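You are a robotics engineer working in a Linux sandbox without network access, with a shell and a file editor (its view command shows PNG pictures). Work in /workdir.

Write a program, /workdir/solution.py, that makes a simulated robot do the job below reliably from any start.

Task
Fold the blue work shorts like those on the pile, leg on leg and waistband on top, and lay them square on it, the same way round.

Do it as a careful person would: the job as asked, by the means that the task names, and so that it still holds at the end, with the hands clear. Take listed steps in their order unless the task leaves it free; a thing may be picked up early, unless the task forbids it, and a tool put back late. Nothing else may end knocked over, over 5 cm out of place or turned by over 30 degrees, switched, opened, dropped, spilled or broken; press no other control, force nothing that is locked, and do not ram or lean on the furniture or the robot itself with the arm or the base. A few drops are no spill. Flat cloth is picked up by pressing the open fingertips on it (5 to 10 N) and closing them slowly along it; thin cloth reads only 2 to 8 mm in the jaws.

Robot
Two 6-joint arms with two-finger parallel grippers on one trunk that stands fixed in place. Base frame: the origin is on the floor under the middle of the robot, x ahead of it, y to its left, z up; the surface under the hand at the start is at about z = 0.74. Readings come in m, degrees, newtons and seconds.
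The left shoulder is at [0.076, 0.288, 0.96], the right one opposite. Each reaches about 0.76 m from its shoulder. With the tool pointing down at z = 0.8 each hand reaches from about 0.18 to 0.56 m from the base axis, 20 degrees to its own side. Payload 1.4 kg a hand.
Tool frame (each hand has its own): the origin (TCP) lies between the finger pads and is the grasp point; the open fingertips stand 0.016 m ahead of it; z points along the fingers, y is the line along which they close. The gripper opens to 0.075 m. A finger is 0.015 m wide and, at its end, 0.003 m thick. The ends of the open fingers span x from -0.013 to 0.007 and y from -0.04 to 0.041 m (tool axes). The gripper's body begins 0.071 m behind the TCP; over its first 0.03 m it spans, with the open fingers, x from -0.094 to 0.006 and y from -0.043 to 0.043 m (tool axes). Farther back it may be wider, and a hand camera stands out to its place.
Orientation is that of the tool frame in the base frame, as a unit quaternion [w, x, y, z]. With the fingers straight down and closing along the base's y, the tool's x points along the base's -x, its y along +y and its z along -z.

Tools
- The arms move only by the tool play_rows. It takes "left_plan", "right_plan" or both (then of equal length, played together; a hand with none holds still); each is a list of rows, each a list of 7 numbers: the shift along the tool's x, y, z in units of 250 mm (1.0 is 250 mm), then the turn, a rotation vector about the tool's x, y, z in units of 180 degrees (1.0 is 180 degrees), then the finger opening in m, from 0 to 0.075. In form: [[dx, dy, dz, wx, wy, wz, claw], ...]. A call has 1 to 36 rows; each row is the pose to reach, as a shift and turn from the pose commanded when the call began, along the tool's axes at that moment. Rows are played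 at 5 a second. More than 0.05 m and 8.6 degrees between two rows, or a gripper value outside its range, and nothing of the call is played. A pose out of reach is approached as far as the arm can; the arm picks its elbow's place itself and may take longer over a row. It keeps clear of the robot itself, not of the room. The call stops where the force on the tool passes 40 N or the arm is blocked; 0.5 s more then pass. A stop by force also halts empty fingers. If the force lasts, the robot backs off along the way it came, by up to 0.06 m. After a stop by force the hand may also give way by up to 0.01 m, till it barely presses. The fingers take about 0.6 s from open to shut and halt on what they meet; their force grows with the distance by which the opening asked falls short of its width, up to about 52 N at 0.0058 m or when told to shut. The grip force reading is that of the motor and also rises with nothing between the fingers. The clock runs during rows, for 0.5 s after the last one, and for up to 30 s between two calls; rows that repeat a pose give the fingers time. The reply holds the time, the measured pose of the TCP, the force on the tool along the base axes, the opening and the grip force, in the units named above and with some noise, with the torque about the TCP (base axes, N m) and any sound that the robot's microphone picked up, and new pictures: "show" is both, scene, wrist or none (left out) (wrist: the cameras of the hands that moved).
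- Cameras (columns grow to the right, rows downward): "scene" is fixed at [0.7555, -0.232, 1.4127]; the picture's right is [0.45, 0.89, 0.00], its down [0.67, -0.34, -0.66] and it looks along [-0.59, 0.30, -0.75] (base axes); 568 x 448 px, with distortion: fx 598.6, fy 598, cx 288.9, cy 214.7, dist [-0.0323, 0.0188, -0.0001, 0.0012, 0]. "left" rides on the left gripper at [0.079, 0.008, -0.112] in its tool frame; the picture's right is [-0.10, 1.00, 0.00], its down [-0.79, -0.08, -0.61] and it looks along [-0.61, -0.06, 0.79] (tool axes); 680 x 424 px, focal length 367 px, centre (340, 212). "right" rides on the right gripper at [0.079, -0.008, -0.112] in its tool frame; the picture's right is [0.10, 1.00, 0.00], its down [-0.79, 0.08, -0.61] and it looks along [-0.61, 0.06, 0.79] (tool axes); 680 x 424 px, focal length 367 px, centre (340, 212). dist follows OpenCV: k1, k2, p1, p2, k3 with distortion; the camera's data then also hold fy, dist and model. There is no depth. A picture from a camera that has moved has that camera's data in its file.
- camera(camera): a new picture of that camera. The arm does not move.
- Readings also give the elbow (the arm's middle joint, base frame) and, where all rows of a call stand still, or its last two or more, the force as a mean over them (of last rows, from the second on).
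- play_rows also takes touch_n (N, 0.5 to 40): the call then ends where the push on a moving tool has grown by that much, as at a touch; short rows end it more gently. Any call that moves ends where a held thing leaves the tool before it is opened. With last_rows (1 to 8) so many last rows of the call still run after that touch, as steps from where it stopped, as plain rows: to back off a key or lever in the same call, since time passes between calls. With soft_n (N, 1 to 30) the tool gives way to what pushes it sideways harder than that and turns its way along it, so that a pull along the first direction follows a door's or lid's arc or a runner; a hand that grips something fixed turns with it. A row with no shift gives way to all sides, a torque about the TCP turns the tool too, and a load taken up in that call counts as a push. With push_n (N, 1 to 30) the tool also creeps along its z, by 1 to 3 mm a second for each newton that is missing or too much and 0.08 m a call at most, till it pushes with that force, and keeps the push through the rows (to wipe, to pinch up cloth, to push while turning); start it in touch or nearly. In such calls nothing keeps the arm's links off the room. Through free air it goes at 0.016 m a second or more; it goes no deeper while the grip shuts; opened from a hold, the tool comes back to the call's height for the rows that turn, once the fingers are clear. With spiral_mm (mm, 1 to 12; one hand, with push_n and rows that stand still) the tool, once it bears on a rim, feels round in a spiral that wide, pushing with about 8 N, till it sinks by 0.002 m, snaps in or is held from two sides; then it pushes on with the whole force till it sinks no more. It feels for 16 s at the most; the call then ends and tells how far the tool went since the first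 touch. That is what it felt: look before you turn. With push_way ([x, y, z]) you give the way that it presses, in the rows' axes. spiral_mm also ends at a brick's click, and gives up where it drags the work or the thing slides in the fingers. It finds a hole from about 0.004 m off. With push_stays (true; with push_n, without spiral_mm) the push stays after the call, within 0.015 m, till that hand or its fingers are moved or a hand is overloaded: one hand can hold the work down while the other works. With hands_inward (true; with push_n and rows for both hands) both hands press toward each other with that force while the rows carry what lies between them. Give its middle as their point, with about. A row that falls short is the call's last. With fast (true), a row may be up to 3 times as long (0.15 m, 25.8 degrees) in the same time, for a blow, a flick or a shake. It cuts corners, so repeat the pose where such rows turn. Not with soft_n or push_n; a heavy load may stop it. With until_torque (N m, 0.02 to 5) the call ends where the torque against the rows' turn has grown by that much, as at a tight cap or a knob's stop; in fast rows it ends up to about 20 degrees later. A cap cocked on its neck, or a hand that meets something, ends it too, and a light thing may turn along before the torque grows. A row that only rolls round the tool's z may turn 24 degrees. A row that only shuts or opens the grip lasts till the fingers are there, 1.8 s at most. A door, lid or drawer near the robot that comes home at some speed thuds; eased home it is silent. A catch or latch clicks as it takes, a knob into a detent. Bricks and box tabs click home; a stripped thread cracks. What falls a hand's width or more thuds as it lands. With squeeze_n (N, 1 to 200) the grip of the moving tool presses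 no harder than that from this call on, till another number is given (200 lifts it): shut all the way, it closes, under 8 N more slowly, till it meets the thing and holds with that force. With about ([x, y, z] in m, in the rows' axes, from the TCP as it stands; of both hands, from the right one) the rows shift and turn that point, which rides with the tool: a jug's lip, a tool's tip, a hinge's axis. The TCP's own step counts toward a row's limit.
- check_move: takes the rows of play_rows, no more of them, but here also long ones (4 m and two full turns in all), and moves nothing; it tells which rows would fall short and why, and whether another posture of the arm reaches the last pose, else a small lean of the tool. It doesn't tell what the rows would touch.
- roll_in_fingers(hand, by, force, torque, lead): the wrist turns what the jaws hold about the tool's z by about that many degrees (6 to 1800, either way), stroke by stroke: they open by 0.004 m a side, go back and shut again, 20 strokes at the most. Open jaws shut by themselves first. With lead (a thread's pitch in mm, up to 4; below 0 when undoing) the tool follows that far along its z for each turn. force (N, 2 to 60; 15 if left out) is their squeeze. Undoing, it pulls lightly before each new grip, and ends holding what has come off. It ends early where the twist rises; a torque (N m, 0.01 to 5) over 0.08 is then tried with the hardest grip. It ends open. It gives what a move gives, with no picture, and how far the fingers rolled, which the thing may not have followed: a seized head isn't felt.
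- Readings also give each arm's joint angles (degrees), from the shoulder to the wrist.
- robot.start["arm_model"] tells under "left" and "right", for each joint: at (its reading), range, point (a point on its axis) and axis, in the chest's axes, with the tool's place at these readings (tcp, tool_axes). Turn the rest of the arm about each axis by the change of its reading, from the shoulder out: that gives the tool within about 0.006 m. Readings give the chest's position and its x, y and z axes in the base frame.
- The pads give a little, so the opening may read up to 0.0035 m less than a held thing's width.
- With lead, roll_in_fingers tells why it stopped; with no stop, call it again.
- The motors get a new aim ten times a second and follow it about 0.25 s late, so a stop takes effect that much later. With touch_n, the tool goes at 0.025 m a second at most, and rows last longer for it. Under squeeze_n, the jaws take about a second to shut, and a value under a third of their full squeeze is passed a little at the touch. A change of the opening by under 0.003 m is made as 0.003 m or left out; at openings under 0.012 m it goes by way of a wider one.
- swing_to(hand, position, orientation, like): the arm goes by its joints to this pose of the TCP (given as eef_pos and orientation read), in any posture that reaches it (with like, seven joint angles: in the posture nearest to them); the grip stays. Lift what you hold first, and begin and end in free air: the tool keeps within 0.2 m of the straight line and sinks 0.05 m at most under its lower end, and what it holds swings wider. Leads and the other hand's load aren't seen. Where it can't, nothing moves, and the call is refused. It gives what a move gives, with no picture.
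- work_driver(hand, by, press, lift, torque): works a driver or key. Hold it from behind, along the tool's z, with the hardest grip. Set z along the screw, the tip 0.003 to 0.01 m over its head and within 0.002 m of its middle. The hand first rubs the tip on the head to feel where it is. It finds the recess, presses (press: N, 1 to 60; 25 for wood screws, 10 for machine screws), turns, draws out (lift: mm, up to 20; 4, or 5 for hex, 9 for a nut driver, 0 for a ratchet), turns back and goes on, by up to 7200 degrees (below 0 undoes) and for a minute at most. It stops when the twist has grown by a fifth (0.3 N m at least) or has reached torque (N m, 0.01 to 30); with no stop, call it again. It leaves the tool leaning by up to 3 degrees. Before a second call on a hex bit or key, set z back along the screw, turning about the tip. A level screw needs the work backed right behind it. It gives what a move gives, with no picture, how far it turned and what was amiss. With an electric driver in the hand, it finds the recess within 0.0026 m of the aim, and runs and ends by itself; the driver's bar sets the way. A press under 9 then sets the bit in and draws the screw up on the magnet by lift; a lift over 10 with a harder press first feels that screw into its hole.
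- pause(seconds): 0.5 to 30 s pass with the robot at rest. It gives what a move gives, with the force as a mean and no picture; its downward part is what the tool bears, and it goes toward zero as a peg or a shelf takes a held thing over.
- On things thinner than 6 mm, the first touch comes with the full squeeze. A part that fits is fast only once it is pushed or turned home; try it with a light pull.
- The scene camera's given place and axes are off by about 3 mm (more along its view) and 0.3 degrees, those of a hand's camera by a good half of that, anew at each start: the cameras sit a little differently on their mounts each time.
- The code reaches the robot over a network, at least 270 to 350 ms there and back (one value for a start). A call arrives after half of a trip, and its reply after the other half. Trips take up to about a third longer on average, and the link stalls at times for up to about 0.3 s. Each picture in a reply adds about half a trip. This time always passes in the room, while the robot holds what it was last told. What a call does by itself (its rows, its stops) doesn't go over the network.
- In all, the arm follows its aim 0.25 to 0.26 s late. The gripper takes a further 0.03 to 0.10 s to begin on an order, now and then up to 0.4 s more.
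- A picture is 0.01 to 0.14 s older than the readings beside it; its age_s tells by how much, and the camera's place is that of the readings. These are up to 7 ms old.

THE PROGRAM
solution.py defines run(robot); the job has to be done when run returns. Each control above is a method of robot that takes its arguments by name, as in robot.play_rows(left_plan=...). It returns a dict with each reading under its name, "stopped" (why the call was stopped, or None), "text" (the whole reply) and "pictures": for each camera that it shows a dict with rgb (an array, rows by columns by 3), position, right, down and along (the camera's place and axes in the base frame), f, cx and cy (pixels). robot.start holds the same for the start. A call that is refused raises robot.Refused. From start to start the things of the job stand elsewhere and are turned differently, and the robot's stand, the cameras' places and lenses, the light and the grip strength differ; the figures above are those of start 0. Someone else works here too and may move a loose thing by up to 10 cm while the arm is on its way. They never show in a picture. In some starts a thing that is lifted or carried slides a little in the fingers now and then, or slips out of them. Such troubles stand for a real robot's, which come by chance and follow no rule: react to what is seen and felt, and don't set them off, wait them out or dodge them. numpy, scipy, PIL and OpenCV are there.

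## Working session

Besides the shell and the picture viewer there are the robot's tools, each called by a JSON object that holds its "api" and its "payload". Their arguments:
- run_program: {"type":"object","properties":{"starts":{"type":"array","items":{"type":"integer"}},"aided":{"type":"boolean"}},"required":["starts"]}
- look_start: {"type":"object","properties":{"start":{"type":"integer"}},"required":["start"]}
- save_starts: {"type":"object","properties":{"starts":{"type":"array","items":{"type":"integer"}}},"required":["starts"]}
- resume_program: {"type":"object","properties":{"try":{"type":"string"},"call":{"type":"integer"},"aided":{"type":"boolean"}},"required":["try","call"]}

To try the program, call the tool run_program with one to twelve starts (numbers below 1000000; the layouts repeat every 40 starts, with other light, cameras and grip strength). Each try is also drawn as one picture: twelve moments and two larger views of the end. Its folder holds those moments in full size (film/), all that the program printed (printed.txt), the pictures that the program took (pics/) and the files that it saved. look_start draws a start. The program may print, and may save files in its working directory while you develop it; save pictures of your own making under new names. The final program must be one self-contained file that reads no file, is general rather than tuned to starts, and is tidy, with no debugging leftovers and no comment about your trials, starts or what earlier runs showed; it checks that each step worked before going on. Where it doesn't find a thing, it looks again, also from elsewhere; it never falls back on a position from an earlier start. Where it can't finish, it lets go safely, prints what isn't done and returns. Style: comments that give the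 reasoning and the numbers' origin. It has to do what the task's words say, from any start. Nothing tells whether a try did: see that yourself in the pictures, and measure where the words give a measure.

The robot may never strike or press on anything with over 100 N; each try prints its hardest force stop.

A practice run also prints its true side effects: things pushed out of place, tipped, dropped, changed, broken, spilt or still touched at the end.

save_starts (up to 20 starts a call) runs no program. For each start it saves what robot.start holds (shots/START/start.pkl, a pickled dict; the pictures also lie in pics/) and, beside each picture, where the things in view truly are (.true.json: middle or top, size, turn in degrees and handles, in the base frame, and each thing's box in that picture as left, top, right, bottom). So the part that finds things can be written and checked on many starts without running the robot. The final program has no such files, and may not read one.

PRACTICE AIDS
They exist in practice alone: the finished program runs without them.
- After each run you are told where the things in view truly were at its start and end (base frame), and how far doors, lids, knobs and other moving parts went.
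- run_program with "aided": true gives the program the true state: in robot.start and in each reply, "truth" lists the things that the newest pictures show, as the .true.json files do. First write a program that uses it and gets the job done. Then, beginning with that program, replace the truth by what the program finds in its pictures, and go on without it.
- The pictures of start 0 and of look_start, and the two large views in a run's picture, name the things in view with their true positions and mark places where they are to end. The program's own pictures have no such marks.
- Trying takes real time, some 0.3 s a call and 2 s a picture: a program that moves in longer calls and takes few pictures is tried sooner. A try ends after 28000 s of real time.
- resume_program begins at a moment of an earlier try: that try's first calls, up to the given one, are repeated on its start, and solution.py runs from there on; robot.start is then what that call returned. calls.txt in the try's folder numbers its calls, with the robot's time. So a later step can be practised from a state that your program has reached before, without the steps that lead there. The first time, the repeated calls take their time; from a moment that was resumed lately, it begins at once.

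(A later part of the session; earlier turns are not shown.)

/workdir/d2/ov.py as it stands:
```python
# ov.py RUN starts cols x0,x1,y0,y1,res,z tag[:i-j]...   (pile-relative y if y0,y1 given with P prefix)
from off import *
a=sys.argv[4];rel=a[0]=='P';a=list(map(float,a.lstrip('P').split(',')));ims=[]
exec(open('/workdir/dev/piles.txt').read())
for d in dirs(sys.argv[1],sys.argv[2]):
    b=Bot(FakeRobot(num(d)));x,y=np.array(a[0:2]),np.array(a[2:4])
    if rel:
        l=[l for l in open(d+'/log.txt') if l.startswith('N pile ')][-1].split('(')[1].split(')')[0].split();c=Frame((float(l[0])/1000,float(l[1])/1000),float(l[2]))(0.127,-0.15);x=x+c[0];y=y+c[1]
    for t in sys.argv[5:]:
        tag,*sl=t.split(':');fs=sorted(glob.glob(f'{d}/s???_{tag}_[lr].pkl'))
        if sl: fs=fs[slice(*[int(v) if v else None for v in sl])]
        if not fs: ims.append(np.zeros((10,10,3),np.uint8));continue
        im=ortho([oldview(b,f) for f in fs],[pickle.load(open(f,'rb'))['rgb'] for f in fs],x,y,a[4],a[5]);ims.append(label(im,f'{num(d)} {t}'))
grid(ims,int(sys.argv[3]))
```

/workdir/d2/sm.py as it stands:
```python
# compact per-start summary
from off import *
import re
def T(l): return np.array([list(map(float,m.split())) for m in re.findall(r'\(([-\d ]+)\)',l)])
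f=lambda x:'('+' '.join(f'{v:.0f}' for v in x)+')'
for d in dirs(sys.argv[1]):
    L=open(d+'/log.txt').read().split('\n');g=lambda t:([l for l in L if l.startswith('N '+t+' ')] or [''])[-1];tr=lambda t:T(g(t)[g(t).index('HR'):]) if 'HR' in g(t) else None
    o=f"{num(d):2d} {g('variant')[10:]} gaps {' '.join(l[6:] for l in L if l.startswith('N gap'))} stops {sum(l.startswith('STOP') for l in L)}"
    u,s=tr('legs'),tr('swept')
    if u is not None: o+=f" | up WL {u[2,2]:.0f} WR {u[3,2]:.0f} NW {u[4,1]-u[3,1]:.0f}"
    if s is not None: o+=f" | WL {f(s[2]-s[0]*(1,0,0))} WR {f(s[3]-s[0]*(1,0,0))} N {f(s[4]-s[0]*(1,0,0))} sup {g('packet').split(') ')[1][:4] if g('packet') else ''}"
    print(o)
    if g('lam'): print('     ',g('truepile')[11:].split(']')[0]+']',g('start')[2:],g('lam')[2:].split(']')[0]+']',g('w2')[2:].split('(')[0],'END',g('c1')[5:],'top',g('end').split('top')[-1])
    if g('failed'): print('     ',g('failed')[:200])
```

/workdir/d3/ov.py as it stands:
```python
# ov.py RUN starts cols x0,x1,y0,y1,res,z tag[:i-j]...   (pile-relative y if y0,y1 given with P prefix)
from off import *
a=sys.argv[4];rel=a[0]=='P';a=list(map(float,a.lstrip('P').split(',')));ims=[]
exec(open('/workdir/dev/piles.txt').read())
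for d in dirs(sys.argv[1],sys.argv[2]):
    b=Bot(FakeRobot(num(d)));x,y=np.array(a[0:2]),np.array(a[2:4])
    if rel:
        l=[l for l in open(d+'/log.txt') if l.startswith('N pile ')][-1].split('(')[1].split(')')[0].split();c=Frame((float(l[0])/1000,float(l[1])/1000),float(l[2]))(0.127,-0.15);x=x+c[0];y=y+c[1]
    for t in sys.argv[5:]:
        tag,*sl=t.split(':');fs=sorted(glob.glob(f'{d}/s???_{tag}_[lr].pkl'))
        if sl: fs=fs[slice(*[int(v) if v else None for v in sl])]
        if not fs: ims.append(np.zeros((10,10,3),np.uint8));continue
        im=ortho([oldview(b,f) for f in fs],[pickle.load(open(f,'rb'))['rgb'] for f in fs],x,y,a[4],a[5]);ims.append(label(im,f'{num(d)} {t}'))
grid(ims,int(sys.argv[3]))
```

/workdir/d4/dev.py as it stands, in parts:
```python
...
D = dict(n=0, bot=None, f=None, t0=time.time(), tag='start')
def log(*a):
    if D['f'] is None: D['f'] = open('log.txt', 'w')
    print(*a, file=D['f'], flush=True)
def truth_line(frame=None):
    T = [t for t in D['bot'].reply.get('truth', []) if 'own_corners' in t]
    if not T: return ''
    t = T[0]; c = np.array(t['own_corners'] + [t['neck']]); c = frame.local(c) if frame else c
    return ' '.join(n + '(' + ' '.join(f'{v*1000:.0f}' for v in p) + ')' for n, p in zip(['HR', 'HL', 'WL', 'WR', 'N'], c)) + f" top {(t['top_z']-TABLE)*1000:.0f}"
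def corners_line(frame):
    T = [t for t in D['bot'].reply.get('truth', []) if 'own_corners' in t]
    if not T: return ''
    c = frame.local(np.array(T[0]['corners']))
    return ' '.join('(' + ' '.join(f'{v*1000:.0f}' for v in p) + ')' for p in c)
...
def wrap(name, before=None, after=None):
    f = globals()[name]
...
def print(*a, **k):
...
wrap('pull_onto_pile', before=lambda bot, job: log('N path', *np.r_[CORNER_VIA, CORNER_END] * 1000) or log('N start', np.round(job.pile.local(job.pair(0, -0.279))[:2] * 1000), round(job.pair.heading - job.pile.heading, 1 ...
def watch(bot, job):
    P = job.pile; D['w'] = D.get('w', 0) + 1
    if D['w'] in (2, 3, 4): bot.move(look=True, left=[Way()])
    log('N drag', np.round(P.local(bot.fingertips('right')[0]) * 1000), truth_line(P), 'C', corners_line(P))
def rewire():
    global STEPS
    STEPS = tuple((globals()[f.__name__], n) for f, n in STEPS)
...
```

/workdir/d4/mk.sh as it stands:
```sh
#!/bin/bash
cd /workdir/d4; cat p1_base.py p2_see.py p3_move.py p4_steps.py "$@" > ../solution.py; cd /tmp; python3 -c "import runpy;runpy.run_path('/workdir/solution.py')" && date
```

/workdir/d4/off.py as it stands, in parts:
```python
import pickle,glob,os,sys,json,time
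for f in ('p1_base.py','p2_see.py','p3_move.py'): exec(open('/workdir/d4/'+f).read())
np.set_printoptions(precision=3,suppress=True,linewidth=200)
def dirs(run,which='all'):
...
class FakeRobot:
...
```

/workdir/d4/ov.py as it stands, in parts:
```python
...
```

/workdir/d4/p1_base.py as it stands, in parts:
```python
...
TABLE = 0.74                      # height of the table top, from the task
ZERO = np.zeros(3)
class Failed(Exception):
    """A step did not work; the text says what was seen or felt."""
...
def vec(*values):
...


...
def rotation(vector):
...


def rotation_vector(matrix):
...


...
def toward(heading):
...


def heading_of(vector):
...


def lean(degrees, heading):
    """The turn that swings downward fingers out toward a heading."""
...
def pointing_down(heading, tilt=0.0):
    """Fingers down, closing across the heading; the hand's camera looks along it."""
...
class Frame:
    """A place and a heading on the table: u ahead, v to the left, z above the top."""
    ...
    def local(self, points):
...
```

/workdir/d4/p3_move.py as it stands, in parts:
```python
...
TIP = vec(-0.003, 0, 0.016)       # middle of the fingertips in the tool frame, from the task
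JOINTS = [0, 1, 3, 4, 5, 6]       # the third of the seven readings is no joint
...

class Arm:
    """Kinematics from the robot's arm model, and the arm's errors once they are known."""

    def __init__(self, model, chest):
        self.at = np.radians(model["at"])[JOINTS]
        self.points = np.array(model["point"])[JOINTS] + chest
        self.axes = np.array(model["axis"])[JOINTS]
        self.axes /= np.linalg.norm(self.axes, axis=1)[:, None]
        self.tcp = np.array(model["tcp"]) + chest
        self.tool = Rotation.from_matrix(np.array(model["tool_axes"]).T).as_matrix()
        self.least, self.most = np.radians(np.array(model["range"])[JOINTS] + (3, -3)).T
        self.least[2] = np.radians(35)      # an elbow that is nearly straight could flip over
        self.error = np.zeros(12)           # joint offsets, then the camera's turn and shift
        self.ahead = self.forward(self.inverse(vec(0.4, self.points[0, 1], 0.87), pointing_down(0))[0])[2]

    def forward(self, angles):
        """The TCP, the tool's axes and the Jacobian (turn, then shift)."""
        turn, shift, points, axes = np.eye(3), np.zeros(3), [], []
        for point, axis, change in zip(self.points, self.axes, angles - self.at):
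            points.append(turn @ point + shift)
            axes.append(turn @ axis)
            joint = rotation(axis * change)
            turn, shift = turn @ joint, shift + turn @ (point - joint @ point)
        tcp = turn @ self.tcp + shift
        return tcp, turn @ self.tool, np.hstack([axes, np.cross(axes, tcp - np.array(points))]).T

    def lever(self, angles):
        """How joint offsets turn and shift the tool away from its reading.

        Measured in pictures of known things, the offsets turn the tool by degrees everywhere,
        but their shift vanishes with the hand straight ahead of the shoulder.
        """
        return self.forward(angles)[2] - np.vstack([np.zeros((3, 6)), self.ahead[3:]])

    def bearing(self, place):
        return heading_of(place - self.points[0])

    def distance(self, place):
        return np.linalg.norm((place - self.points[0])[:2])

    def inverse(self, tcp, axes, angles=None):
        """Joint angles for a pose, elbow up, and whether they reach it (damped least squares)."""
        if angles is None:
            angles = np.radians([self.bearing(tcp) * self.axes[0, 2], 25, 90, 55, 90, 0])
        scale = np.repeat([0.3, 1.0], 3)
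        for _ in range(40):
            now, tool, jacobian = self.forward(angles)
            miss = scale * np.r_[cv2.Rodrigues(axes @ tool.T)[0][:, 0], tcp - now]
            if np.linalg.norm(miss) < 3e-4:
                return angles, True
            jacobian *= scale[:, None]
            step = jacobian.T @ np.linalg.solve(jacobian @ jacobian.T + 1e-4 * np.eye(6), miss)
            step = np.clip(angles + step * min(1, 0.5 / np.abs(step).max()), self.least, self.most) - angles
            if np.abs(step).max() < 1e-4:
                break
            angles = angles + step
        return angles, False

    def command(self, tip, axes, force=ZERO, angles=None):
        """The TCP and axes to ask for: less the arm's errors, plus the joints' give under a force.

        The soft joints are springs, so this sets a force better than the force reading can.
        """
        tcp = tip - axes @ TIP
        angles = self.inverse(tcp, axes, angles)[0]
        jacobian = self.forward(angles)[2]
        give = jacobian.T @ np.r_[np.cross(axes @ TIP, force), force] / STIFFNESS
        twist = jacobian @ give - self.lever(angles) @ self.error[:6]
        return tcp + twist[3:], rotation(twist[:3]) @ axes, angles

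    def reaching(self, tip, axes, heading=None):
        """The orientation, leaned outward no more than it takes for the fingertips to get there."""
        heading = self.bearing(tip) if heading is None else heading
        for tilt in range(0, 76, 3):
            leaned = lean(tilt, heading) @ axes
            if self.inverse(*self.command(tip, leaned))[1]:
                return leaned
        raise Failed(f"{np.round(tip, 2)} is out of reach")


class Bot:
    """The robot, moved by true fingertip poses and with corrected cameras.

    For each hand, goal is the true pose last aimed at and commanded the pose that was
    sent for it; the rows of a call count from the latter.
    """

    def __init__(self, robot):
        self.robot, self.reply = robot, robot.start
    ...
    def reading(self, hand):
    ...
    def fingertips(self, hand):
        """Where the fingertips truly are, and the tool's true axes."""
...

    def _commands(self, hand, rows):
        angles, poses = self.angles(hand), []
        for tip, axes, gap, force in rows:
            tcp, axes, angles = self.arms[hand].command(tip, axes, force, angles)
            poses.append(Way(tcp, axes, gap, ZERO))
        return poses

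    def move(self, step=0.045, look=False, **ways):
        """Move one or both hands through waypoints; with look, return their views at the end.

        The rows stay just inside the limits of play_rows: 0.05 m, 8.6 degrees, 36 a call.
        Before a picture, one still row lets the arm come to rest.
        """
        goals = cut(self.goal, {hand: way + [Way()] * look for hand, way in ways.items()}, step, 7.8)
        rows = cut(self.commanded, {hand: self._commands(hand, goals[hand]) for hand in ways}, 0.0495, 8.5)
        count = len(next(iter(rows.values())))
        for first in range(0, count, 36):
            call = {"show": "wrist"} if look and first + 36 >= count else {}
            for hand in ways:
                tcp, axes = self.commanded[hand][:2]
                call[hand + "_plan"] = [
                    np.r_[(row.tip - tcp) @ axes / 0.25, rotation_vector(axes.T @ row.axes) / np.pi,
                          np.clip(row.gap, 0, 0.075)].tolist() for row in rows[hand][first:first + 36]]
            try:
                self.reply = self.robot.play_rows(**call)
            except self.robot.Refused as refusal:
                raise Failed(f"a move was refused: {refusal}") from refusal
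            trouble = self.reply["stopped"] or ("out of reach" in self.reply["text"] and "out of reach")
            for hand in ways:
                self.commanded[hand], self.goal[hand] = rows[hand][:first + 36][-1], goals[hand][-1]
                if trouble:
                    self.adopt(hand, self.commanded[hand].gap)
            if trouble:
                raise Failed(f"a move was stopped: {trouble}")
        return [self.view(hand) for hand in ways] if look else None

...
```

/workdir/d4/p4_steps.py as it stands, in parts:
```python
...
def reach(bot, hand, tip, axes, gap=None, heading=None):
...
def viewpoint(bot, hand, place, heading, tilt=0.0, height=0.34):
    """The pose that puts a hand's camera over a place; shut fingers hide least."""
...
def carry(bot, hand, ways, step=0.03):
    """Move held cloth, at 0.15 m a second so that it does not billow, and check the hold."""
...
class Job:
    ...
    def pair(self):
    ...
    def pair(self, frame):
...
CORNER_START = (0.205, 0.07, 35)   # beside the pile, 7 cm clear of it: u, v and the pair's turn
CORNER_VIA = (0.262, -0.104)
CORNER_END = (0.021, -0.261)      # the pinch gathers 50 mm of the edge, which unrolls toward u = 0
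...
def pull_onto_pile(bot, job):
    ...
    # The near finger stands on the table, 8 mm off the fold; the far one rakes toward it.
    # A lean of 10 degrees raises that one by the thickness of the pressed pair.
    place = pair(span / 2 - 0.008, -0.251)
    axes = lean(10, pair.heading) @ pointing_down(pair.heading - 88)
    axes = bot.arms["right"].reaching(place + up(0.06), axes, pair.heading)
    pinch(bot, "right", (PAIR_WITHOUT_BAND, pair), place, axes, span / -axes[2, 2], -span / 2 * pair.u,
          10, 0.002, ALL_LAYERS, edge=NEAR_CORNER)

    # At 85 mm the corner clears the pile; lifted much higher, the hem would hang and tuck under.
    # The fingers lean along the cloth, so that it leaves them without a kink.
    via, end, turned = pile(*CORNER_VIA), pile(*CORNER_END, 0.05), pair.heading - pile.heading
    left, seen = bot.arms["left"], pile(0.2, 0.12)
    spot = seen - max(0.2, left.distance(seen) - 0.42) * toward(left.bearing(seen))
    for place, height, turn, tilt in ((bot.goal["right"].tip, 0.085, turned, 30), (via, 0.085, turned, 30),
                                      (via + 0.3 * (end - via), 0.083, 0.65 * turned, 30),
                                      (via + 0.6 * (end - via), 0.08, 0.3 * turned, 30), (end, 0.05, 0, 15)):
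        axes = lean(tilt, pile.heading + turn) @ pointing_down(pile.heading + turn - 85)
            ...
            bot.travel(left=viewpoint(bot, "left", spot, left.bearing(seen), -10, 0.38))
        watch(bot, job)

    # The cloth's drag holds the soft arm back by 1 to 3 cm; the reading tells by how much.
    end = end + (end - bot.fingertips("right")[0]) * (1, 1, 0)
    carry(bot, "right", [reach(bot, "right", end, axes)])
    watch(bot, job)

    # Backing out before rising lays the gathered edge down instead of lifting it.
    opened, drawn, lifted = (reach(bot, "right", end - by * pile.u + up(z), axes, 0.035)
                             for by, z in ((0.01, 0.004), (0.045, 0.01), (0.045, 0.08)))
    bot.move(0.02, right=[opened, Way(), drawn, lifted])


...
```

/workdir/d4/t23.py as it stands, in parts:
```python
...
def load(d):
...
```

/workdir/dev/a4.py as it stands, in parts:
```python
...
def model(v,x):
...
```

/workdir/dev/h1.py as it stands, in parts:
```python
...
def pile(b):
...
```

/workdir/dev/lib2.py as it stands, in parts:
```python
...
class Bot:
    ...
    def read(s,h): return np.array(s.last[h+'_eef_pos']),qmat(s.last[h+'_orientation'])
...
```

```bash
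cd /workdir/d4; for s in 024_start115 023_start75 024_start154; do echo $s; grep -E "^\[.*(look_down|take_stock|slide_to_left_hand|fold_leg \|l.*\|r|look_from)" ../runs/$s/log.txt | sed -E 's/\|l [^|]*//' | cut -c1-150; done
```

```text
024_start115
[11.8|18] slide_to_left_hand |r [ 472 -233 798] e[-1 -1 -6] F[ 6 0 -1] g50.4 q[10 42 83 48 90 1]
[18.6|165] slide_to_left_hand |r [420 57 793] e[ -2 -1 -12] F[ 0 0 -1] g49.8 q[47 62 47 58 91 3]
[21.2|170] slide_to_left_hand |r [258 -67 965] e[ 4 -2 -5] F[1 2 0] g0.0 q[50 15 87 75 89 25]
[43.0|379] fold_leg |r [ 547 -122 931] e[ 4 -1 -1] F[-6 -4 -1] g0.0 q[22 50 38 70 91 -8]
[51.0|389] take_stock/look_from_both_sides |r [ 496 -107 967] e[12 5 -5] F[-3 -2 -3] g0.0 q[ 30 41 45 78 91 -48]
[61.3|405] fold_leg |r [ 533 -110 915] e[ -2 0 -17] F[3 1 1] g0.0 q[24 50 41 70 91 -6]
[88.7|649] fold_leg/look_from_both_sides |r [ 405 -135 949] e[ 0 -1 -4] F[-2 -1 0] g0.0 q[ 32 24 77 71 91 -45]
[115.8|801] fold_band/look_from_both_sides |r [ 407 -134 949] e[ 1 0 -3] F[-1 -1 -1] g0.0 q[ 32 24 77 71 90 -45]
[143.1|1076] unroll_band/look/look_from_both_sides |r [ 447 -164 951] e[ 0 0 -1] F[-3 -1 -1] g0.0 q[ 26 30 68 74 90 -52]
[153.6|1108] unroll_band/look/look_from_both_sides |r [ 439 -169 947] e[ 1 0 -5] F[3 1 2] g0.0 q[ 26 28 72 73 90 -52]
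[167.5|1144] line_up/find_pile/look_down |r [ 306 -533 1018] e[10 -3 -3] F[ 1 0 -1] g0.0 q[-29 14 81 82 111 -64]
[173.1|1150] line_up/find_pile/look_down |r [ 382 -423 1021] e[1 2 0] F[1 1 0] g0.0 q[-41 15 79 83 69 60]
[175.6|1154] line_up/find_pile/look_down |r [ 413 -534 1023] e[ 4 -3 2] F[ 0 -1 0] g0.0 q[-51 29 59 82 67 60]
[181.5|1158] line_up/find_pile/look_down |r [ 320 -629 1021] e[14 -9 0] F[ 0 -1 0] g0.0 q[-40 27 62 80 112 -64]
[195.7|1225] line_up/look_down |r [ 391 -300 1018] e[-1 0 -3] F[ 0 -1 -2] g0.0 q[ 19 12 84 82 112 -59]
[201.1|1231] line_up/look_down |r [ 378 -165 1020] e[-1 -1 -1] F[-2 0 -2] g0.0 q[ 7 14 81 81 69 64]
[235.3|1585] check_result/look_down |r [ 411 -534 1021] e[ 3 -4 0] F[ 1 -2 1] g0.0 q[-51 29 59 82 67 60]
[241.2|1591] check_result/look_down |r [ 319 -629 1020] e[12 -9 -1] F[ 0 -1 0] g0.0 q[-41 27 62 80 112 -65]
023_start75
[12.2|23] slide_to_left_hand |r [ 474 -232 799] e[ 0 -2 -5] F[1 1 0] g50.5 q[10 42 82 48 90 1]
[19.0|162] slide_to_left_hand |r [424 58 797] e[ 1 -1 -9] F[-2 -2 -1] g50.5 q[47 58 53 53 91 2]
[21.9|167] slide_to_left_hand |r [255 -65 965] e[ 0 -1 -5] F[1 0 0] g0.0 q[50 15 86 75 89 26]
[44.0|364] fold_leg |r [ 554 -122 930] e[ 0 -1 -2] F[3 2 1] g0.0 q[22 40 56 55 92 -8]
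[75.1|673] fold_leg/look_from_both_sides |r [ 396 -139 947] e[-1 -3 -6] F[-2 -1 0] g0.0 q[ 32 22 80 71 90 -45]
[101.4|781] fold_band/look_from_both_sides |r [ 407 -135 948] e[ 0 1 -4] F[1 0 0] g0.0 q[ 32 25 76 72 91 -45]
[128.1|1038] unroll_band/look/look_from_both_sides |r [ 437 -129 948] e[ 1 1 -5] F[-1 -1 -1] g0.0 q[ 30 29 70 71 90 -47]
[138.7|1097] unroll_band/look/look_from_both_sides |r [ 431 -135 948] e[ 0 0 -5] F[1 1 0] g0.0 q[ 30 28 72 71 90 -47]
[152.5|1133] line_up/find_pile/look_down |r [ 295 -527 1017] e[-1 3 -4] F[1 0 0] g0.0 q[-28 5 92 74 113 -63]
[158.0|1139] line_up/find_pile/look_down |r [ 381 -424 1018] e[-1 1 -2] F[ 0 1 -1] g0.0 q[-42 10 86 77 67 58]
[160.6|1142] line_up/find_pile/look_down |r [ 411 -529 1018] e[ 1 6 -3] F[-1 2 -1] g0.0 q[-52 22 71 73 66 60]
[166.1|1148] line_up/find_pile/look_down |r [ 308 -621 1017] e[ 1 0 -4] F[ 1 -1 0] g0.0 q[-40 21 72 74 113 -64]
[180.8|1230] line_up/look_down |r [ 395 -303 1016] e[ 2 -2 -5] F[-1 0 -2] g0.0 q[ 19 8 89 76 114 -58]
[186.4|1236] line_up/look_down |r [ 383 -167 1018] e[ 0 1 -2] F[0 0 1] g0.0 q[ 6 10 87 75 68 63]
[210.1|1453] check_result/look_down |r [ 411 -537 1020] e[ 1 -2 -1] F[ 1 -1 0] g0.0 q[-52 24 68 74 66 60]
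[215.7|1459] check_result/look_down |r [ 310 -622 1017] e[ 3 0 -4] F[ 0 -1 1] g0.0 q[-40 22 72 74 113 -64]
024_start154
[12.3|20] slide_to_left_hand |r [424 -81 804] e[0 0 0] F[-5 -3 -1] g50.1 q[32 46 75 54 90 1]
[17.8|122] slide_to_left_hand |r [421 56 796] e[-2 -3 -9] F[ 0 -1 -1] g50.1 q[46 66 40 65 90 1]
[20.4|127] slide_to_left_hand |r [258 -64 967] e[ 3 0 -3] F[2 0 1] g0.0 q[49 17 84 78 89 24]
[41.8|317] fold_leg |r [ 525 -127 923] e[-2 -3 -9] F[-1 -1 -1] g0.0 q[22 50 40 74 90 -8]
[72.4|617] fold_leg/look_from_both_sides |r [ 395 -139 952] e[ 0 -1 0] F[-1 -2 -1] g0.0 q[ 32 24 77 74 90 -46]
[98.0|734] fold_band/look_from_both_sides |r [ 405 -138 951] e[ 0 0 -1] F[-4 -2 -3] g0.0 q[ 31 26 74 75 90 -47]
[124.0|1102] unroll_band/look/look_from_both_sides |r [ 428 -146 952] e[ 0 -1 0] F[ 0 -1 -1] g0.0 q[ 28 30 67 77 90 -49]
[134.2|1140] unroll_band/look/look_from_both_sides |r [ 425 -149 950] e[ 0 1 -3] F[1 2 0] g0.0 q[ 28 30 68 77 90 -50]
[147.8|1169] line_up/find_pile/look_down |r [ 296 -528 1021] e[1 2 0] F[-3 2 -2] g0.0 q[-28 14 82 84 111 -63]
[153.2|1175] line_up/find_pile/look_down |r [ 382 -424 1021] e[0 0 0] F[0 0 0] g0.0 q[-40 15 80 83 68 60]
[165.7|1230] line_up/look_down |r [ 463 -149 1018] e[ 1 0 -3] F[0 1 0] g0.0 q[ 36 32 56 84 114 -60]
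[171.6|1236] line_up/look_down |r [ 415 -19 1022] e[6 4 1] F[2 1 1] g0.0 q[26 36 50 83 67 64]
[203.9|1580] check_result/look_down |r [ 380 -426 1018] e[-1 -2 -4] F[-2 2 -2] g0.0 q[-40 15 80 82 68 60]
[209.4|1586] check_result/look_down |r [ 296 -530 1021] e[1 0 0] F[-2 0 -1] g0.0 q[-28 14 81 84 111 -63]
```

```bash
cd /workdir/d4; cat > t37.py <<'E'
from off import *
exec(open('p4_steps.py').read())
d=dirs('024',115)[0];b=Bot(FakeRobot(115));p=pickle.load(open(sorted(glob.glob(d+'/s???_foldleg_r.pkl'))[0],'rb'));A=b.arms['right'];A.error=p['x']['right']
print(np.degrees(A.least).round(),np.degrees(A.most).round())
for w in (viewpoint(b,'right',Frame((0.19,0.185),1)(0.25,-0.36),30,0,0.32),viewpoint(b,'right',vec(0.37,-0.52,0),-120,-22,0.43)):
    q=None
    for k in range(5):
        tcp,ax,q=A.command(w.tip,w.axes,ZERO,q);print(np.degrees(q).round(),(tcp*1000).round(),np.degrees(rotation_vector(ax@w.axes.T)).round(1))
E
python3 t37.py
```

```text
[-145.  -85.   35.  -85.    5. -115.] [170. 115. 172.  85. 175. 115.]
[22. 64. 35. 85. 90. -8.] [ 507. -114.  948.] [ 2.5 -7.  -0.4]
[22. 64. 35. 85. 90. -8.] [ 507. -114.  948.] [ 2.5 -7.  -0.4]
[22. 64. 35. 85. 90. -8.] [ 507. -114.  948.] [ 2.5 -7.  -0.4]
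[22. 64. 35. 85. 90. -8.] [ 507. -114.  948.] [ 2.5 -7.  -0.4]
[22. 64. 35. 85. 90. -8.] [ 507. -114.  948.] [ 2.5 -7.  -0.4]
[-55.  31.  58.  85.  68.  63.] [ 341. -569. 1043.] [-6.2 -4.  -0.5]
[-55.  31.  58.  85.  68.  63.] [ 341. -569. 1043.] [-6.2 -4.  -0.5]
[-55.  31.  58.  85.  68.  63.] [ 341. -569. 1043.] [-6.2 -4.  -0.5]
[-55.  31.  58.  85.  68.  63.] [ 341. -569. 1043.] [-6.2 -4.  -0.5]
[-55.  31.  58.  85.  68.  63.] [ 341. -569. 1043.] [-6.2 -4.  -0.5]
```

```bash
cd /workdir/d4; python3 - <<'E'
s=open('p3_move.py').read()
old=s[s.index('class Arm:'):s.index('class Bot:')]
new='''class Arm:
    """Kinematics from the robot's arm model, and the arm's errors once they are known."""

    def __init__(self, model, chest):
        self.at = np.radians(model["at"])[JOINTS]
        self.points = np.array(model["point"])[JOINTS] + chest
        self.axes = np.array(model["axis"])[JOINTS]
        self.axes /= np.linalg.norm(self.axes, axis=1)[:, None]
        self.tcp = np.array(model["tcp"]) + chest
        self.tool = Rotation.from_matrix(np.array(model["tool_axes"]).T).as_matrix()
        self.least, self.most = np.radians(np.array(model["range"])[JOINTS] + (3, -3)).T
        self.least[2] = np.radians(35)      # an elbow this much bent has 2 cm of reach to spare
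        self.error = np.zeros(12)           # joint offsets, then the camera's turn and shift

        # Measured in pictures of known things, the offsets turn the tool by degrees everywhere,
        # but their shift vanishes with the hand straight ahead of the shoulder.
        self.vanishing = np.zeros((6, 6))
        ahead = self.inverse(vec(0.4, self.points[0, 1], 0.87), pointing_down(0))[0]
        self.vanishing[3:] = self.forward(ahead)[2][3:]

    def forward(self, angles):
        """The true fingertips and tool axes at these joint readings, and the Jacobian (turn, shift)."""
        turn, shift, points, axes = np.eye(3), np.zeros(3), [], []
        for point, axis, change in zip(self.points, self.axes, angles - self.at):
            points.append(turn @ point + shift)
            axes.append(turn @ axis)
            joint = rotation(axis * change)
            turn, shift = turn @ joint, shift + turn @ (point - joint @ point)
        tcp = turn @ self.tcp + shift
        jacobian = np.hstack([axes, np.cross(axes, tcp - np.array(points))]).T
        twist = (jacobian - self.vanishing) @ self.error[:6]
        return tcp + twist[3:], rotation(twist[:3]) @ turn @ self.tool, jacobian

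    def lever(self, angles):
        """How joint offsets turn and shift the tool away from its reading."""
        return self.forward(angles)[2] - self.vanishing

    def bearing(self, place):
        return heading_of(place - self.points[0])

    def distance(self, place):
        return np.linalg.norm((place - self.points[0])[:2])

    def inverse(self, tcp, axes, angles=None):
        """Joint readings for a true pose, elbow up, and whether they reach it (damped least squares)."""
        if angles is None:
            angles = np.radians([self.bearing(tcp) * self.axes[0, 2], 25, 90, 55, 90, 0])
        scale = np.repeat([0.3, 1.0], 3)
        for _ in range(40):
            now, tool, jacobian = self.forward(angles)
            miss = scale * np.r_[cv2.Rodrigues(axes @ tool.T)[0][:, 0], tcp - now]
            if np.linalg.norm(miss) < 3e-4:
                return angles, True
            jacobian *= scale[:, None]
            jacobian *= np.where(miss @ jacobian < 0, angles > self.least, angles < self.most)
            step = jacobian.T @ np.linalg.solve(jacobian @ jacobian.T + 1e-4 * np.eye(6), miss)
            if np.abs(step).max() < 1e-4:
                break
            angles = np.clip(angles + step * min(1, 0.5 / np.abs(step).max()), self.least, self.most)
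        return angles, False

    def reaching(self, tip, axes, heading=None):
        """The orientation, leaned outward no more than it takes for the fingertips to get there."""
        heading = self.bearing(tip) if heading is None else heading
        for tilt in range(0, 76, 3):
            leaned = lean(tilt, heading) @ axes
            if self.inverse(tip - leaned @ TIP, leaned)[1]:
                return leaned
        raise Failed(f"{np.round(tip, 2)} is out of reach")


'''.replace("The true fingertips and tool axes","The true TCP and tool axes")
s=s.replace(old,new)
old=s[s.index('    def _commands(self'):s.index('    def move(self')]
o=open('old8/p3_move.py').read();new=o[o.index('    def _commands(self'):o.index('    def move(self')]
s=s.replace(old,new)
open('p3_move.py','w').write(s)
E
cat > t37.py <<'E'
from off import *
exec(open('p4_steps.py').read())
d=dirs('024',115)[0];b=Bot(FakeRobot(115));p=pickle.load(open(sorted(glob.glob(d+'/s???_foldleg_r.pkl'))[0],'rb'));A=b.arms['right'];A.error=p['x']['right']
for w in (viewpoint(b,'right',Frame((0.19,0.185),1)(0.28,-0.36),30,0,0.32),viewpoint(b,'right',vec(0.37,-0.52,0),-120,-22,0.43)):
    for dx in (0,0.02,0.05):
        q,ok=A.inverse(w.tip-w.axes@TIP+dx*toward(A.bearing(w.tip)),w.axes);print(np.degrees(q).round(),ok,(A.forward(q)[0]-w.tip+w.axes@TIP).round(3))
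G={};exec(open('p1_base.py').read()+open('old8/p2_see.py').read()+open('old8/p3_move.py').read(),G);O=G['Bot'](FakeRobot(115)).arms['right'];A.error=np.zeros(12);rng=np.random.default_rng(0);n=np.zeros((2,2),int);t=[0,0]
for i in range(1500):
    tip=vec(0.076,-0.288,rng.uniform(0.75,1.05))+rng.uniform(0.2,0.7)*toward(rng.uniform(-80,60));ax=lean(rng.uniform(0,45),A.bearing(tip)+rng.uniform(-60,60))@pointing_down(A.bearing(tip)+rng.uniform(-100,100),rng.uniform(-22,10))
    t0=time.time();a=A.inverse(tip,ax)[1];t1=time.time();o=O.inverse(tip,ax)[1];t[0]+=t1-t0;t[1]+=time.time()-t1;n[int(a),int(o)]+=1
print(n,t)
E
python3 t37.py; grep -n "inverse\|forward" dry.py | cut -c1-160
```

```text
[22. 46. 44. 67. 91. -7.] True [-0. -0. -0.]
[22. 52. 35. 70. 91. -7.] False [ 0.014  0.005 -0.002]
[22. 53. 35. 66. 91. -8.] False [ 0.029  0.01  -0.01 ]
[-58.  26.  65.  85.  68.  60.] True [-0.  0.  0.]
[-58.  29.  59.  85.  68.  61.] False [ 0.015 -0.011 -0.002]
[-56.  35.  52.  85.  68.  63.] False [ 0.037 -0.026 -0.008]
[[630   0]
 [  3 867]] [5.567426919937134, 6.762941122055054]
22:                    q,ok=s.arm[h].inverse(p,Q,s.q[h]);s.q[h]=q;pp,RR=p,Q;e=np.linalg.norm(s.arm[h].forward(q)[0]-p)
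```

```bash
cd /workdir/d4; python3 - <<'E'
s=open('p4_steps.py').read()
old=s[s.index('    # At 85 mm the corner clears'):s.index('    # Backing out before rising')]
new='''    # A pair that starts nearer swings farther round; a bow in the last stretch makes up for it.
    via, end, turned = pile(*CORNER_VIA), pile(*CORNER_END, 0.05), pair.heading - pile.heading
    nearer = CORNER_START[0] - pile.local(pair(0, -0.279))[0]
    bow = via + 0.6 * (end - via) + 0.55 * nearer * toward(pile.heading - 55)

    # At 85 mm the corner clears the pile; lifted much higher, the hem would hang and tuck under.
    # The fingers lean along the cloth, so that it leaves them without a kink.
    for place, height, turn, tilt in ((bot.goal["right"].tip, 0.085, turned, 30), (via, 0.085, turned, 30),
                                      (bow, 0.08, 0.3 * turned, 30), (end, 0.05, 0, 15)):
        axes = lean(tilt, pile.heading + turn) @ pointing_down(pile.heading + turn - 85)
        carry(bot, "right", [reach(bot, "right", vec(place[0], place[1], TABLE + height), axes)])

    # The cloth's drag holds the soft arm back by 1 to 3 cm; the reading tells by how much.
    end = end + (end - bot.fingertips("right")[0]) * (1, 1, 0)
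    carry(bot, "right", [reach(bot, "right", end, axes)])

'''
s=s.replace(old,new)
open('p4_steps.py','w').write(s)
s=open('dev.py').read()
old=s[s.index('def watch('):s.index('def rewire():')]
s=s.replace(old,'''def dragged(r, bot, hand, *a):
    if hand == 'right': P = D['job'].pile; log('N drag', np.round(P.local(bot.fingertips('right')[0]) * 1000), truth_line(P), 'C', corners_line(P))
wrap('carry', after=dragged)
wrap('survey', before=lambda bot, job: D.update(job=job))
''')
open('dev.py','w').write(s)
E
./mk.sh dev.py; python3 dry.py 19,25,32,14,11,3,22,0
```

```text
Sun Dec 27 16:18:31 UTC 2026
start 19
The shorts are folded and lie square on the pile.
  clock 203 0
start 25
The shorts are folded and lie square on the pile.
  clock 193 0
start 32
The shorts are folded and lie square on the pile.
  clock 197 0
start 14
The shorts are folded and lie square on the pile.
  clock 197 0
start 11
The shorts are folded and lie square on the pile.
  clock 193 0
start 3
The shorts are folded and lie square on the pile.
  clock 202 0
start 22
The shorts are folded and lie square on the pile.
  clock 202 0
start 0
The shorts are folded and lie square on the pile.
  clock 193 0
```

{"api": "run_program", "payload": {"starts": [1000,1001,1002,1003,1004,1005,1006,1007,1008,1009,1010,1011]}}

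```text
start 1000: the program ran to its end; ended at 210 s after 65 calls; force stops 0; side effects: none; picture: runs/025_start1000/film.png
truly, at the start (base frame, m): blue work shorts middle [0.476, -0.05, 0.743], its own corners (two of the hem, then the upper outer ends) [[0.735, -0.35, 0.746], [0.691, 0.283, 0.746], [0.221, 0.131, 0.747], [0.249, -0.261, 0.751]], the middle of its top edge [0.235, -0.067, 0.742], 100% lying open
truly, at the end (base frame, m): blue work shorts middle [0.426, -0.547, 0.781], its own corners (two of the hem, then the upper outer ends) [[0.477, -0.732, 0.775], [0.469, -0.731, 0.79], [0.562, -0.614, 0.782], [0.541, -0.636, 0.787]], the middle of its top edge [0.588, -0.462, 0.8], 30% lying open; folded blue shorts middle [0.446, -0.565, 0.764], turned -101.0 degrees; folded blue shorts middle [0.431, -0.554, 0.748], turned -104.0 degrees
The shorts are folded and lie square on the pile.

start 1001: the program ran to its end; ended at 213 s after 67 calls; force stops 0; side effects: none; picture: runs/025_start1001/film.png
truly, at the start (base frame, m): blue work shorts middle [0.426, 0.1, 0.743], its own corners (two of the hem, then the upper outer ends) [[0.685, -0.2, 0.746], [0.641, 0.433, 0.746], [0.171, 0.281, 0.747], [0.199, -0.111, 0.751]], the middle of its top edge [0.185, 0.083, 0.742], 100% lying open; folded blue shorts middle [0.381, -0.431, 0.764], turned -101.0 degrees
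truly, at the end (base frame, m): blue work shorts middle [0.366, -0.419, 0.782], its own corners (two of the hem, then the upper outer ends) [[0.415, -0.604, 0.773], [0.407, -0.599, 0.791], [0.503, -0.49, 0.776], [0.479, -0.508, 0.781]], the middle of its top edge [0.529, -0.334, 0.801], 30% lying open; folded blue shorts middle [0.381, -0.431, 0.764], turned -101.0 degrees; folded blue shorts middle [0.367, -0.42, 0.748], turned -104.0 degrees
The shorts are folded and lie square on the pile.

start 1002: the program ran to its end; ended at 212 s after 66 calls; force stops 0; side effects: none; picture: runs/025_start1002/film.png
truly, at the start (base frame, m): blue work shorts middle [0.426, 0.0, 0.743], its own corners (two of the hem, then the upper outer ends) [[0.685, -0.3, 0.746], [0.641, 0.333, 0.746], [0.171, 0.181, 0.747], [0.199, -0.211, 0.751]], the middle of its top edge [0.185, -0.017, 0.742], 100% lying open
truly, at the end (base frame, m): blue work shorts middle [0.36, -0.51, 0.782], its own corners (two of the hem, then the upper outer ends) [[0.437, -0.686, 0.772], [0.43, -0.682, 0.791], [0.503, -0.556, 0.778], [0.482, -0.578, 0.794]], the middle of its top edge [0.508, -0.399, 0.801], 30% lying open; folded blue shorts middle [0.376, -0.523, 0.764], turned -94.0 degrees; folded blue shorts middle [0.356, -0.518, 0.748], turned -97.0 degrees
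The shorts are folded and lie square on the pile.

start 1003: the program ran to its end; ended at 222 s after 67 calls; force stops 0; side effects: none; picture: runs/025_start1003/film.png
truly, at the start (base frame, m): blue work shorts middle [0.426, -0.1, 0.743], its own corners (two of the hem, then the upper outer ends) [[0.685, -0.4, 0.746], [0.641, 0.233, 0.746], [0.171, 0.081, 0.747], [0.199, -0.311, 0.751]], the middle of its top edge [0.185, -0.117, 0.742], 100% lying open; folded blue shorts middle [0.398, -0.614, 0.764], turned -81.0 degrees; folded blue shorts middle [0.381, -0.613, 0.748], turned -84.0 degrees
truly, at the end (base frame, m): blue work shorts middle [0.383, -0.596, 0.782], its own corners (two of the hem, then the upper outer ends) [[0.498, -0.748, 0.772], [0.481, -0.753, 0.791], [0.541, -0.597, 0.781], [0.524, -0.644, 0.781]], the middle of its top edge [0.504, -0.458, 0.802], 31% lying open; folded blue shorts middle [0.398, -0.614, 0.764], turned -81.0 degrees; folded blue shorts middle [0.381, -0.613, 0.748], turned -84.0 degrees
The shorts are folded and lie square on the pile.

start 1004: the program ran to its end; ended at 208 s after 65 calls; force stops 0; side effects: none; picture: runs/025_start1004/film.png
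truly, at the start (base frame, m): blue work shorts middle [0.426, 0.0, 0.743], its own corners (two of the hem, then the upper outer ends) [[0.685, -0.3, 0.746], [0.641, 0.333, 0.746], [0.171, 0.181, 0.747], [0.199, -0.211, 0.751]], the middle of its top edge [0.185, -0.017, 0.742], 100% lying open; folded blue shorts middle [0.372, -0.513, 0.764], turned -93.0 degrees; folded blue shorts middle [0.351, -0.509, 0.748], turned -96.0 degrees
truly, at the end (base frame, m): blue work shorts middle [0.354, -0.492, 0.781], its own corners (two of the hem, then the upper outer ends) [[0.428, -0.666, 0.774], [0.415, -0.671, 0.788], [0.507, -0.54, 0.775], [0.489, -0.554, 0.788]], the middle of its top edge [0.504, -0.369, 0.8], 31% lying open; folded blue shorts middle [0.372, -0.513, 0.764], turned -93.0 degrees; folded blue shorts middle [0.351, -0.509, 0.748], turned -96.0 degrees
The shorts are folded and lie square on the pile.

start 1005: the program ran to its end; ended at 212 s after 65 calls; force stops 0; side effects: none; picture: runs/025_start1005/film.png
truly, at the start (base frame, m): blue work shorts middle [0.426, -0.05, 0.743], its own corners (two of the hem, then the upper outer ends) [[0.685, -0.35, 0.746], [0.641, 0.283, 0.746], [0.171, 0.131, 0.747], [0.199, -0.261, 0.751]], the middle of its top edge [0.185, -0.067, 0.742], 100% lying open
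truly, at the end (base frame, m): blue work shorts middle [0.367, -0.561, 0.782], its own corners (two of the hem, then the upper outer ends) [[0.494, -0.703, 0.772], [0.482, -0.709, 0.789], [0.527, -0.554, 0.777], [0.514, -0.586, 0.784]], the middle of its top edge [0.474, -0.405, 0.802], 31% lying open; folded blue shorts middle [0.382, -0.572, 0.764], turned -75.0 degrees; folded blue shorts middle [0.363, -0.568, 0.748], turned -77.0 degrees
The shorts are folded and lie square on the pile.

start 1006: the program ran to its end; ended at 207 s after 65 calls; force stops 0; side effects: none; picture: runs/025_start1006/film.png
truly, at the start (base frame, m): blue work shorts middle [0.426, 0.0, 0.743], its own corners (two of the hem, then the upper outer ends) [[0.685, -0.3, 0.746], [0.641, 0.333, 0.746], [0.171, 0.181, 0.747], [0.199, -0.211, 0.751]], the middle of its top edge [0.185, -0.017, 0.742], 100% lying open; folded blue shorts middle [0.388, -0.521, 0.764], turned -95.0 degrees; folded blue shorts middle [0.369, -0.514, 0.748], turned -98.0 degrees
truly, at the end (base frame, m): blue work shorts middle [0.372, -0.508, 0.781], its own corners (two of the hem, then the upper outer ends) [[0.429, -0.689, 0.774], [0.418, -0.688, 0.795], [0.522, -0.565, 0.774], [0.504, -0.581, 0.789]], the middle of its top edge [0.532, -0.399, 0.801], 31% lying open; folded blue shorts middle [0.388, -0.521, 0.764], turned -95.0 degrees; folded blue shorts middle [0.369, -0.514, 0.748], turned -98.0 degrees
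The shorts are folded and lie square on the pile.

start 1007: the program ran to its end; ended at 213 s after 66 calls; force stops 0; side effects: none; picture: runs/025_start1007/film.png
truly, at the start (base frame, m): blue work shorts middle [0.426, 0.0, 0.743], its own corners (two of the hem, then the upper outer ends) [[0.685, -0.3, 0.746], [0.641, 0.333, 0.746], [0.171, 0.181, 0.747], [0.199, -0.211, 0.751]], the middle of its top edge [0.185, -0.017, 0.742], 100% lying open; folded blue shorts middle [0.412, -0.501, 0.764], turned -89.0 degrees; folded blue shorts middle [0.392, -0.504, 0.748], turned -91.0 degrees
truly, at the end (base frame, m): blue work shorts middle [0.39, -0.488, 0.782], its own corners (two of the hem, then the upper outer ends) [[0.484, -0.656, 0.772], [0.48, -0.656, 0.789], [0.537, -0.528, 0.779], [0.522, -0.539, 0.794]], the middle of its top edge [0.527, -0.36, 0.798], 30% lying open; folded blue shorts middle [0.412, -0.501, 0.764], turned -89.0 degrees; folded blue shorts middle [0.392, -0.504, 0.748], turned -91.0 degrees
The shorts are folded and lie square on the pile.

start 1008: the program ran to its end; ended at 210 s after 65 calls; force stops 0; side effects: none; picture: runs/025_start1008/film.png
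truly, at the start (base frame, m): blue work shorts middle [0.476, 0.05, 0.743], its own corners (two of the hem, then the upper outer ends) [[0.735, -0.25, 0.746], [0.691, 0.383, 0.746], [0.221, 0.231, 0.747], [0.249, -0.161, 0.751]], the middle of its top edge [0.235, 0.033, 0.742], 100% lying open; folded blue shorts middle [0.441, -0.465, 0.764], turned -77.0 degrees; folded blue shorts middle [0.424, -0.463, 0.748], turned -80.0 degrees
truly, at the end (base frame, m): blue work shorts middle [0.418, -0.45, 0.782], its own corners (two of the hem, then the upper outer ends) [[0.544, -0.594, 0.773], [0.528, -0.602, 0.787], [0.577, -0.442, 0.777], [0.561, -0.483, 0.781]], the middle of its top edge [0.527, -0.301, 0.803], 31% lying open; folded blue shorts middle [0.441, -0.465, 0.764], turned -77.0 degrees; folded blue shorts middle [0.424, -0.463, 0.748], turned -80.0 degrees
The shorts are folded and lie square on the pile.

start 1009: the program ran to its end; ended at 209 s after 65 calls; force stops 0; side effects: none; picture: runs/025_start1009/film.png
truly, at the start (base frame, m): blue work shorts middle [0.426, 0.0, 0.743], its own corners (two of the hem, then the upper outer ends) [[0.685, -0.3, 0.746], [0.641, 0.333, 0.746], [0.171, 0.181, 0.747], [0.199, -0.211, 0.751]], the middle of its top edge [0.185, -0.017, 0.742], 100% lying open; folded blue shorts middle [0.402, -0.512, 0.764], turned -90.0 degrees; folded blue shorts middle [0.382, -0.513, 0.748], turned -93.0 degrees
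truly, at the end (base frame, m): blue work shorts middle [0.383, -0.497, 0.782], its own corners (two of the hem, then the upper outer ends) [[0.469, -0.667, 0.774], [0.454, -0.668, 0.79], [0.538, -0.531, 0.782], [0.517, -0.56, 0.787]], the middle of its top edge [0.527, -0.375, 0.801], 31% lying open; folded blue shorts middle [0.402, -0.512, 0.764], turned -90.0 degrees; folded blue shorts middle [0.382, -0.513, 0.748], turned -93.0 degrees
The shorts are folded and lie square on the pile.

start 1010: the program ran to its end; ended at 217 s after 68 calls; force stops 0; side effects: none; picture: runs/025_start1010/film.png
truly, at the start (base frame, m): blue work shorts middle [0.426, -0.1, 0.743], its own corners (two of the hem, then the upper outer ends) [[0.685, -0.4, 0.746], [0.641, 0.233, 0.746], [0.171, 0.081, 0.747], [0.199, -0.311, 0.751]], the middle of its top edge [0.185, -0.117, 0.742], 100% lying open
truly, at the end (base frame, m): blue work shorts middle [0.381, -0.601, 0.782], its own corners (two of the hem, then the upper outer ends) [[0.468, -0.77, 0.774], [0.457, -0.776, 0.788], [0.532, -0.642, 0.774], [0.519, -0.654, 0.79]], the middle of its top edge [0.521, -0.468, 0.798], 30% lying open; folded blue shorts middle [0.395, -0.617, 0.764], turned -88.0 degrees; folded blue shorts middle [0.376, -0.619, 0.748], turned -90.0 degrees
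The shorts are folded and lie square on the pile.

start 1011: the program ran to its end; ended at 211 s after 65 calls; force stops 0; side effects: none; picture: runs/025_start1011/film.png
truly, at the start (base frame, m): blue work shorts middle [0.426, 0.05, 0.743], its own corners (two of the hem, then the upper outer ends) [[0.685, -0.25, 0.746], [0.641, 0.383, 0.746], [0.171, 0.231, 0.747], [0.199, -0.161, 0.751]], the middle of its top edge [0.185, 0.033, 0.742], 100% lying open
truly, at the end (base frame, m): blue work shorts middle [0.328, -0.485, 0.781], its own corners (two of the hem, then the upper outer ends) [[0.412, -0.649, 0.768], [0.397, -0.659, 0.788], [0.48, -0.53, 0.771], [0.464, -0.543, 0.786]], the middle of its top edge [0.474, -0.357, 0.798], 30% lying open; folded blue shorts middle [0.332, -0.494, 0.764], turned -89.0 degrees; folded blue shorts middle [0.313, -0.497, 0.748], turned -92.0 degrees
The shorts are folded and lie square on the pile.
```

```bash
cd /workdir/d4; python3 sm.py 025 gt; python3 ov.py 025 all 4 P-0.22,0.22,-0.23,0.23,0.0012,0.045 checkresult
```

```text
1000 gaps 8.6 3.5 11.5 7.4 stops 0 [195. 71.] 36.6 [ -4 -14 2 11] t
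      N said The shorts are folded and lie square on the pile.
1001 gaps 6.8 3.4 7.7 7.4 stops 0 [199. 71.] 35.9 [ -6 -14 -1 14] t
      N said The shorts are folded and lie square on the pile.
1002 gaps 7.5 2.9 7.5 7.0 stops 1 [211. 69.] 35.7 [-4 -8 1 8] t
      N said The shorts are folded and lie square on the pile.
1003 gaps 7.9 3.3 7.9 7.9 stops 0 [200. 71.] 35.5 [ 5 -7 2 6] t
      N said The shorts are folded and lie square on the pile.
1004 gaps 4.3 2.6 8.3 6.3 stops 0 [211. 71.] 36.3 [-4 -4 2 8] t
      N said The shorts are folded and lie square on the pile.
1005 gaps 7.8 4.4 8.5 7.1 stops 0 [213. 75.] 37.3 [ 2 -14 1 13] t
      N said The shorts are folded and lie square on the pile.
1006 gaps 4.9 3.2 7.6 7.0 stops 0 [212. 74.] 36.4 [ -4 -12 -1 14] t
      N said The shorts are folded and lie square on the pile.
1007 gaps 5.7 3.3 7.8 6.9 stops 1 [210. 69.] 36.1 [-3 -9 2 10] t
      N said The shorts are folded and lie square on the pile.
1008 gaps 3.7 3.5 7.7 7.7 stops 0 [205. 72.] 35.8 [ 0 -1 3 9] t
      N said The shorts are folded and lie square on the pile.
1009 gaps 3.0 4.3 8.6 6.5 stops 0 [212. 74.] 36.3 [-4 -9 1 8] t
      N said The shorts are folded and lie square on the pile.
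1010 gaps 4.8 2.1 7.3 8.0 stops 1 [205. 73.] 35.1 [ 0 -9 0 9] t
      N said The shorts are folded and lie square on the pile.
1011 gaps 4.8 3.3 7.8 6.7 stops 0 [204. 75.] 35.2 [ 0 -15 -2 18] t
      N said The shorts are folded and lie square on the pile.
```

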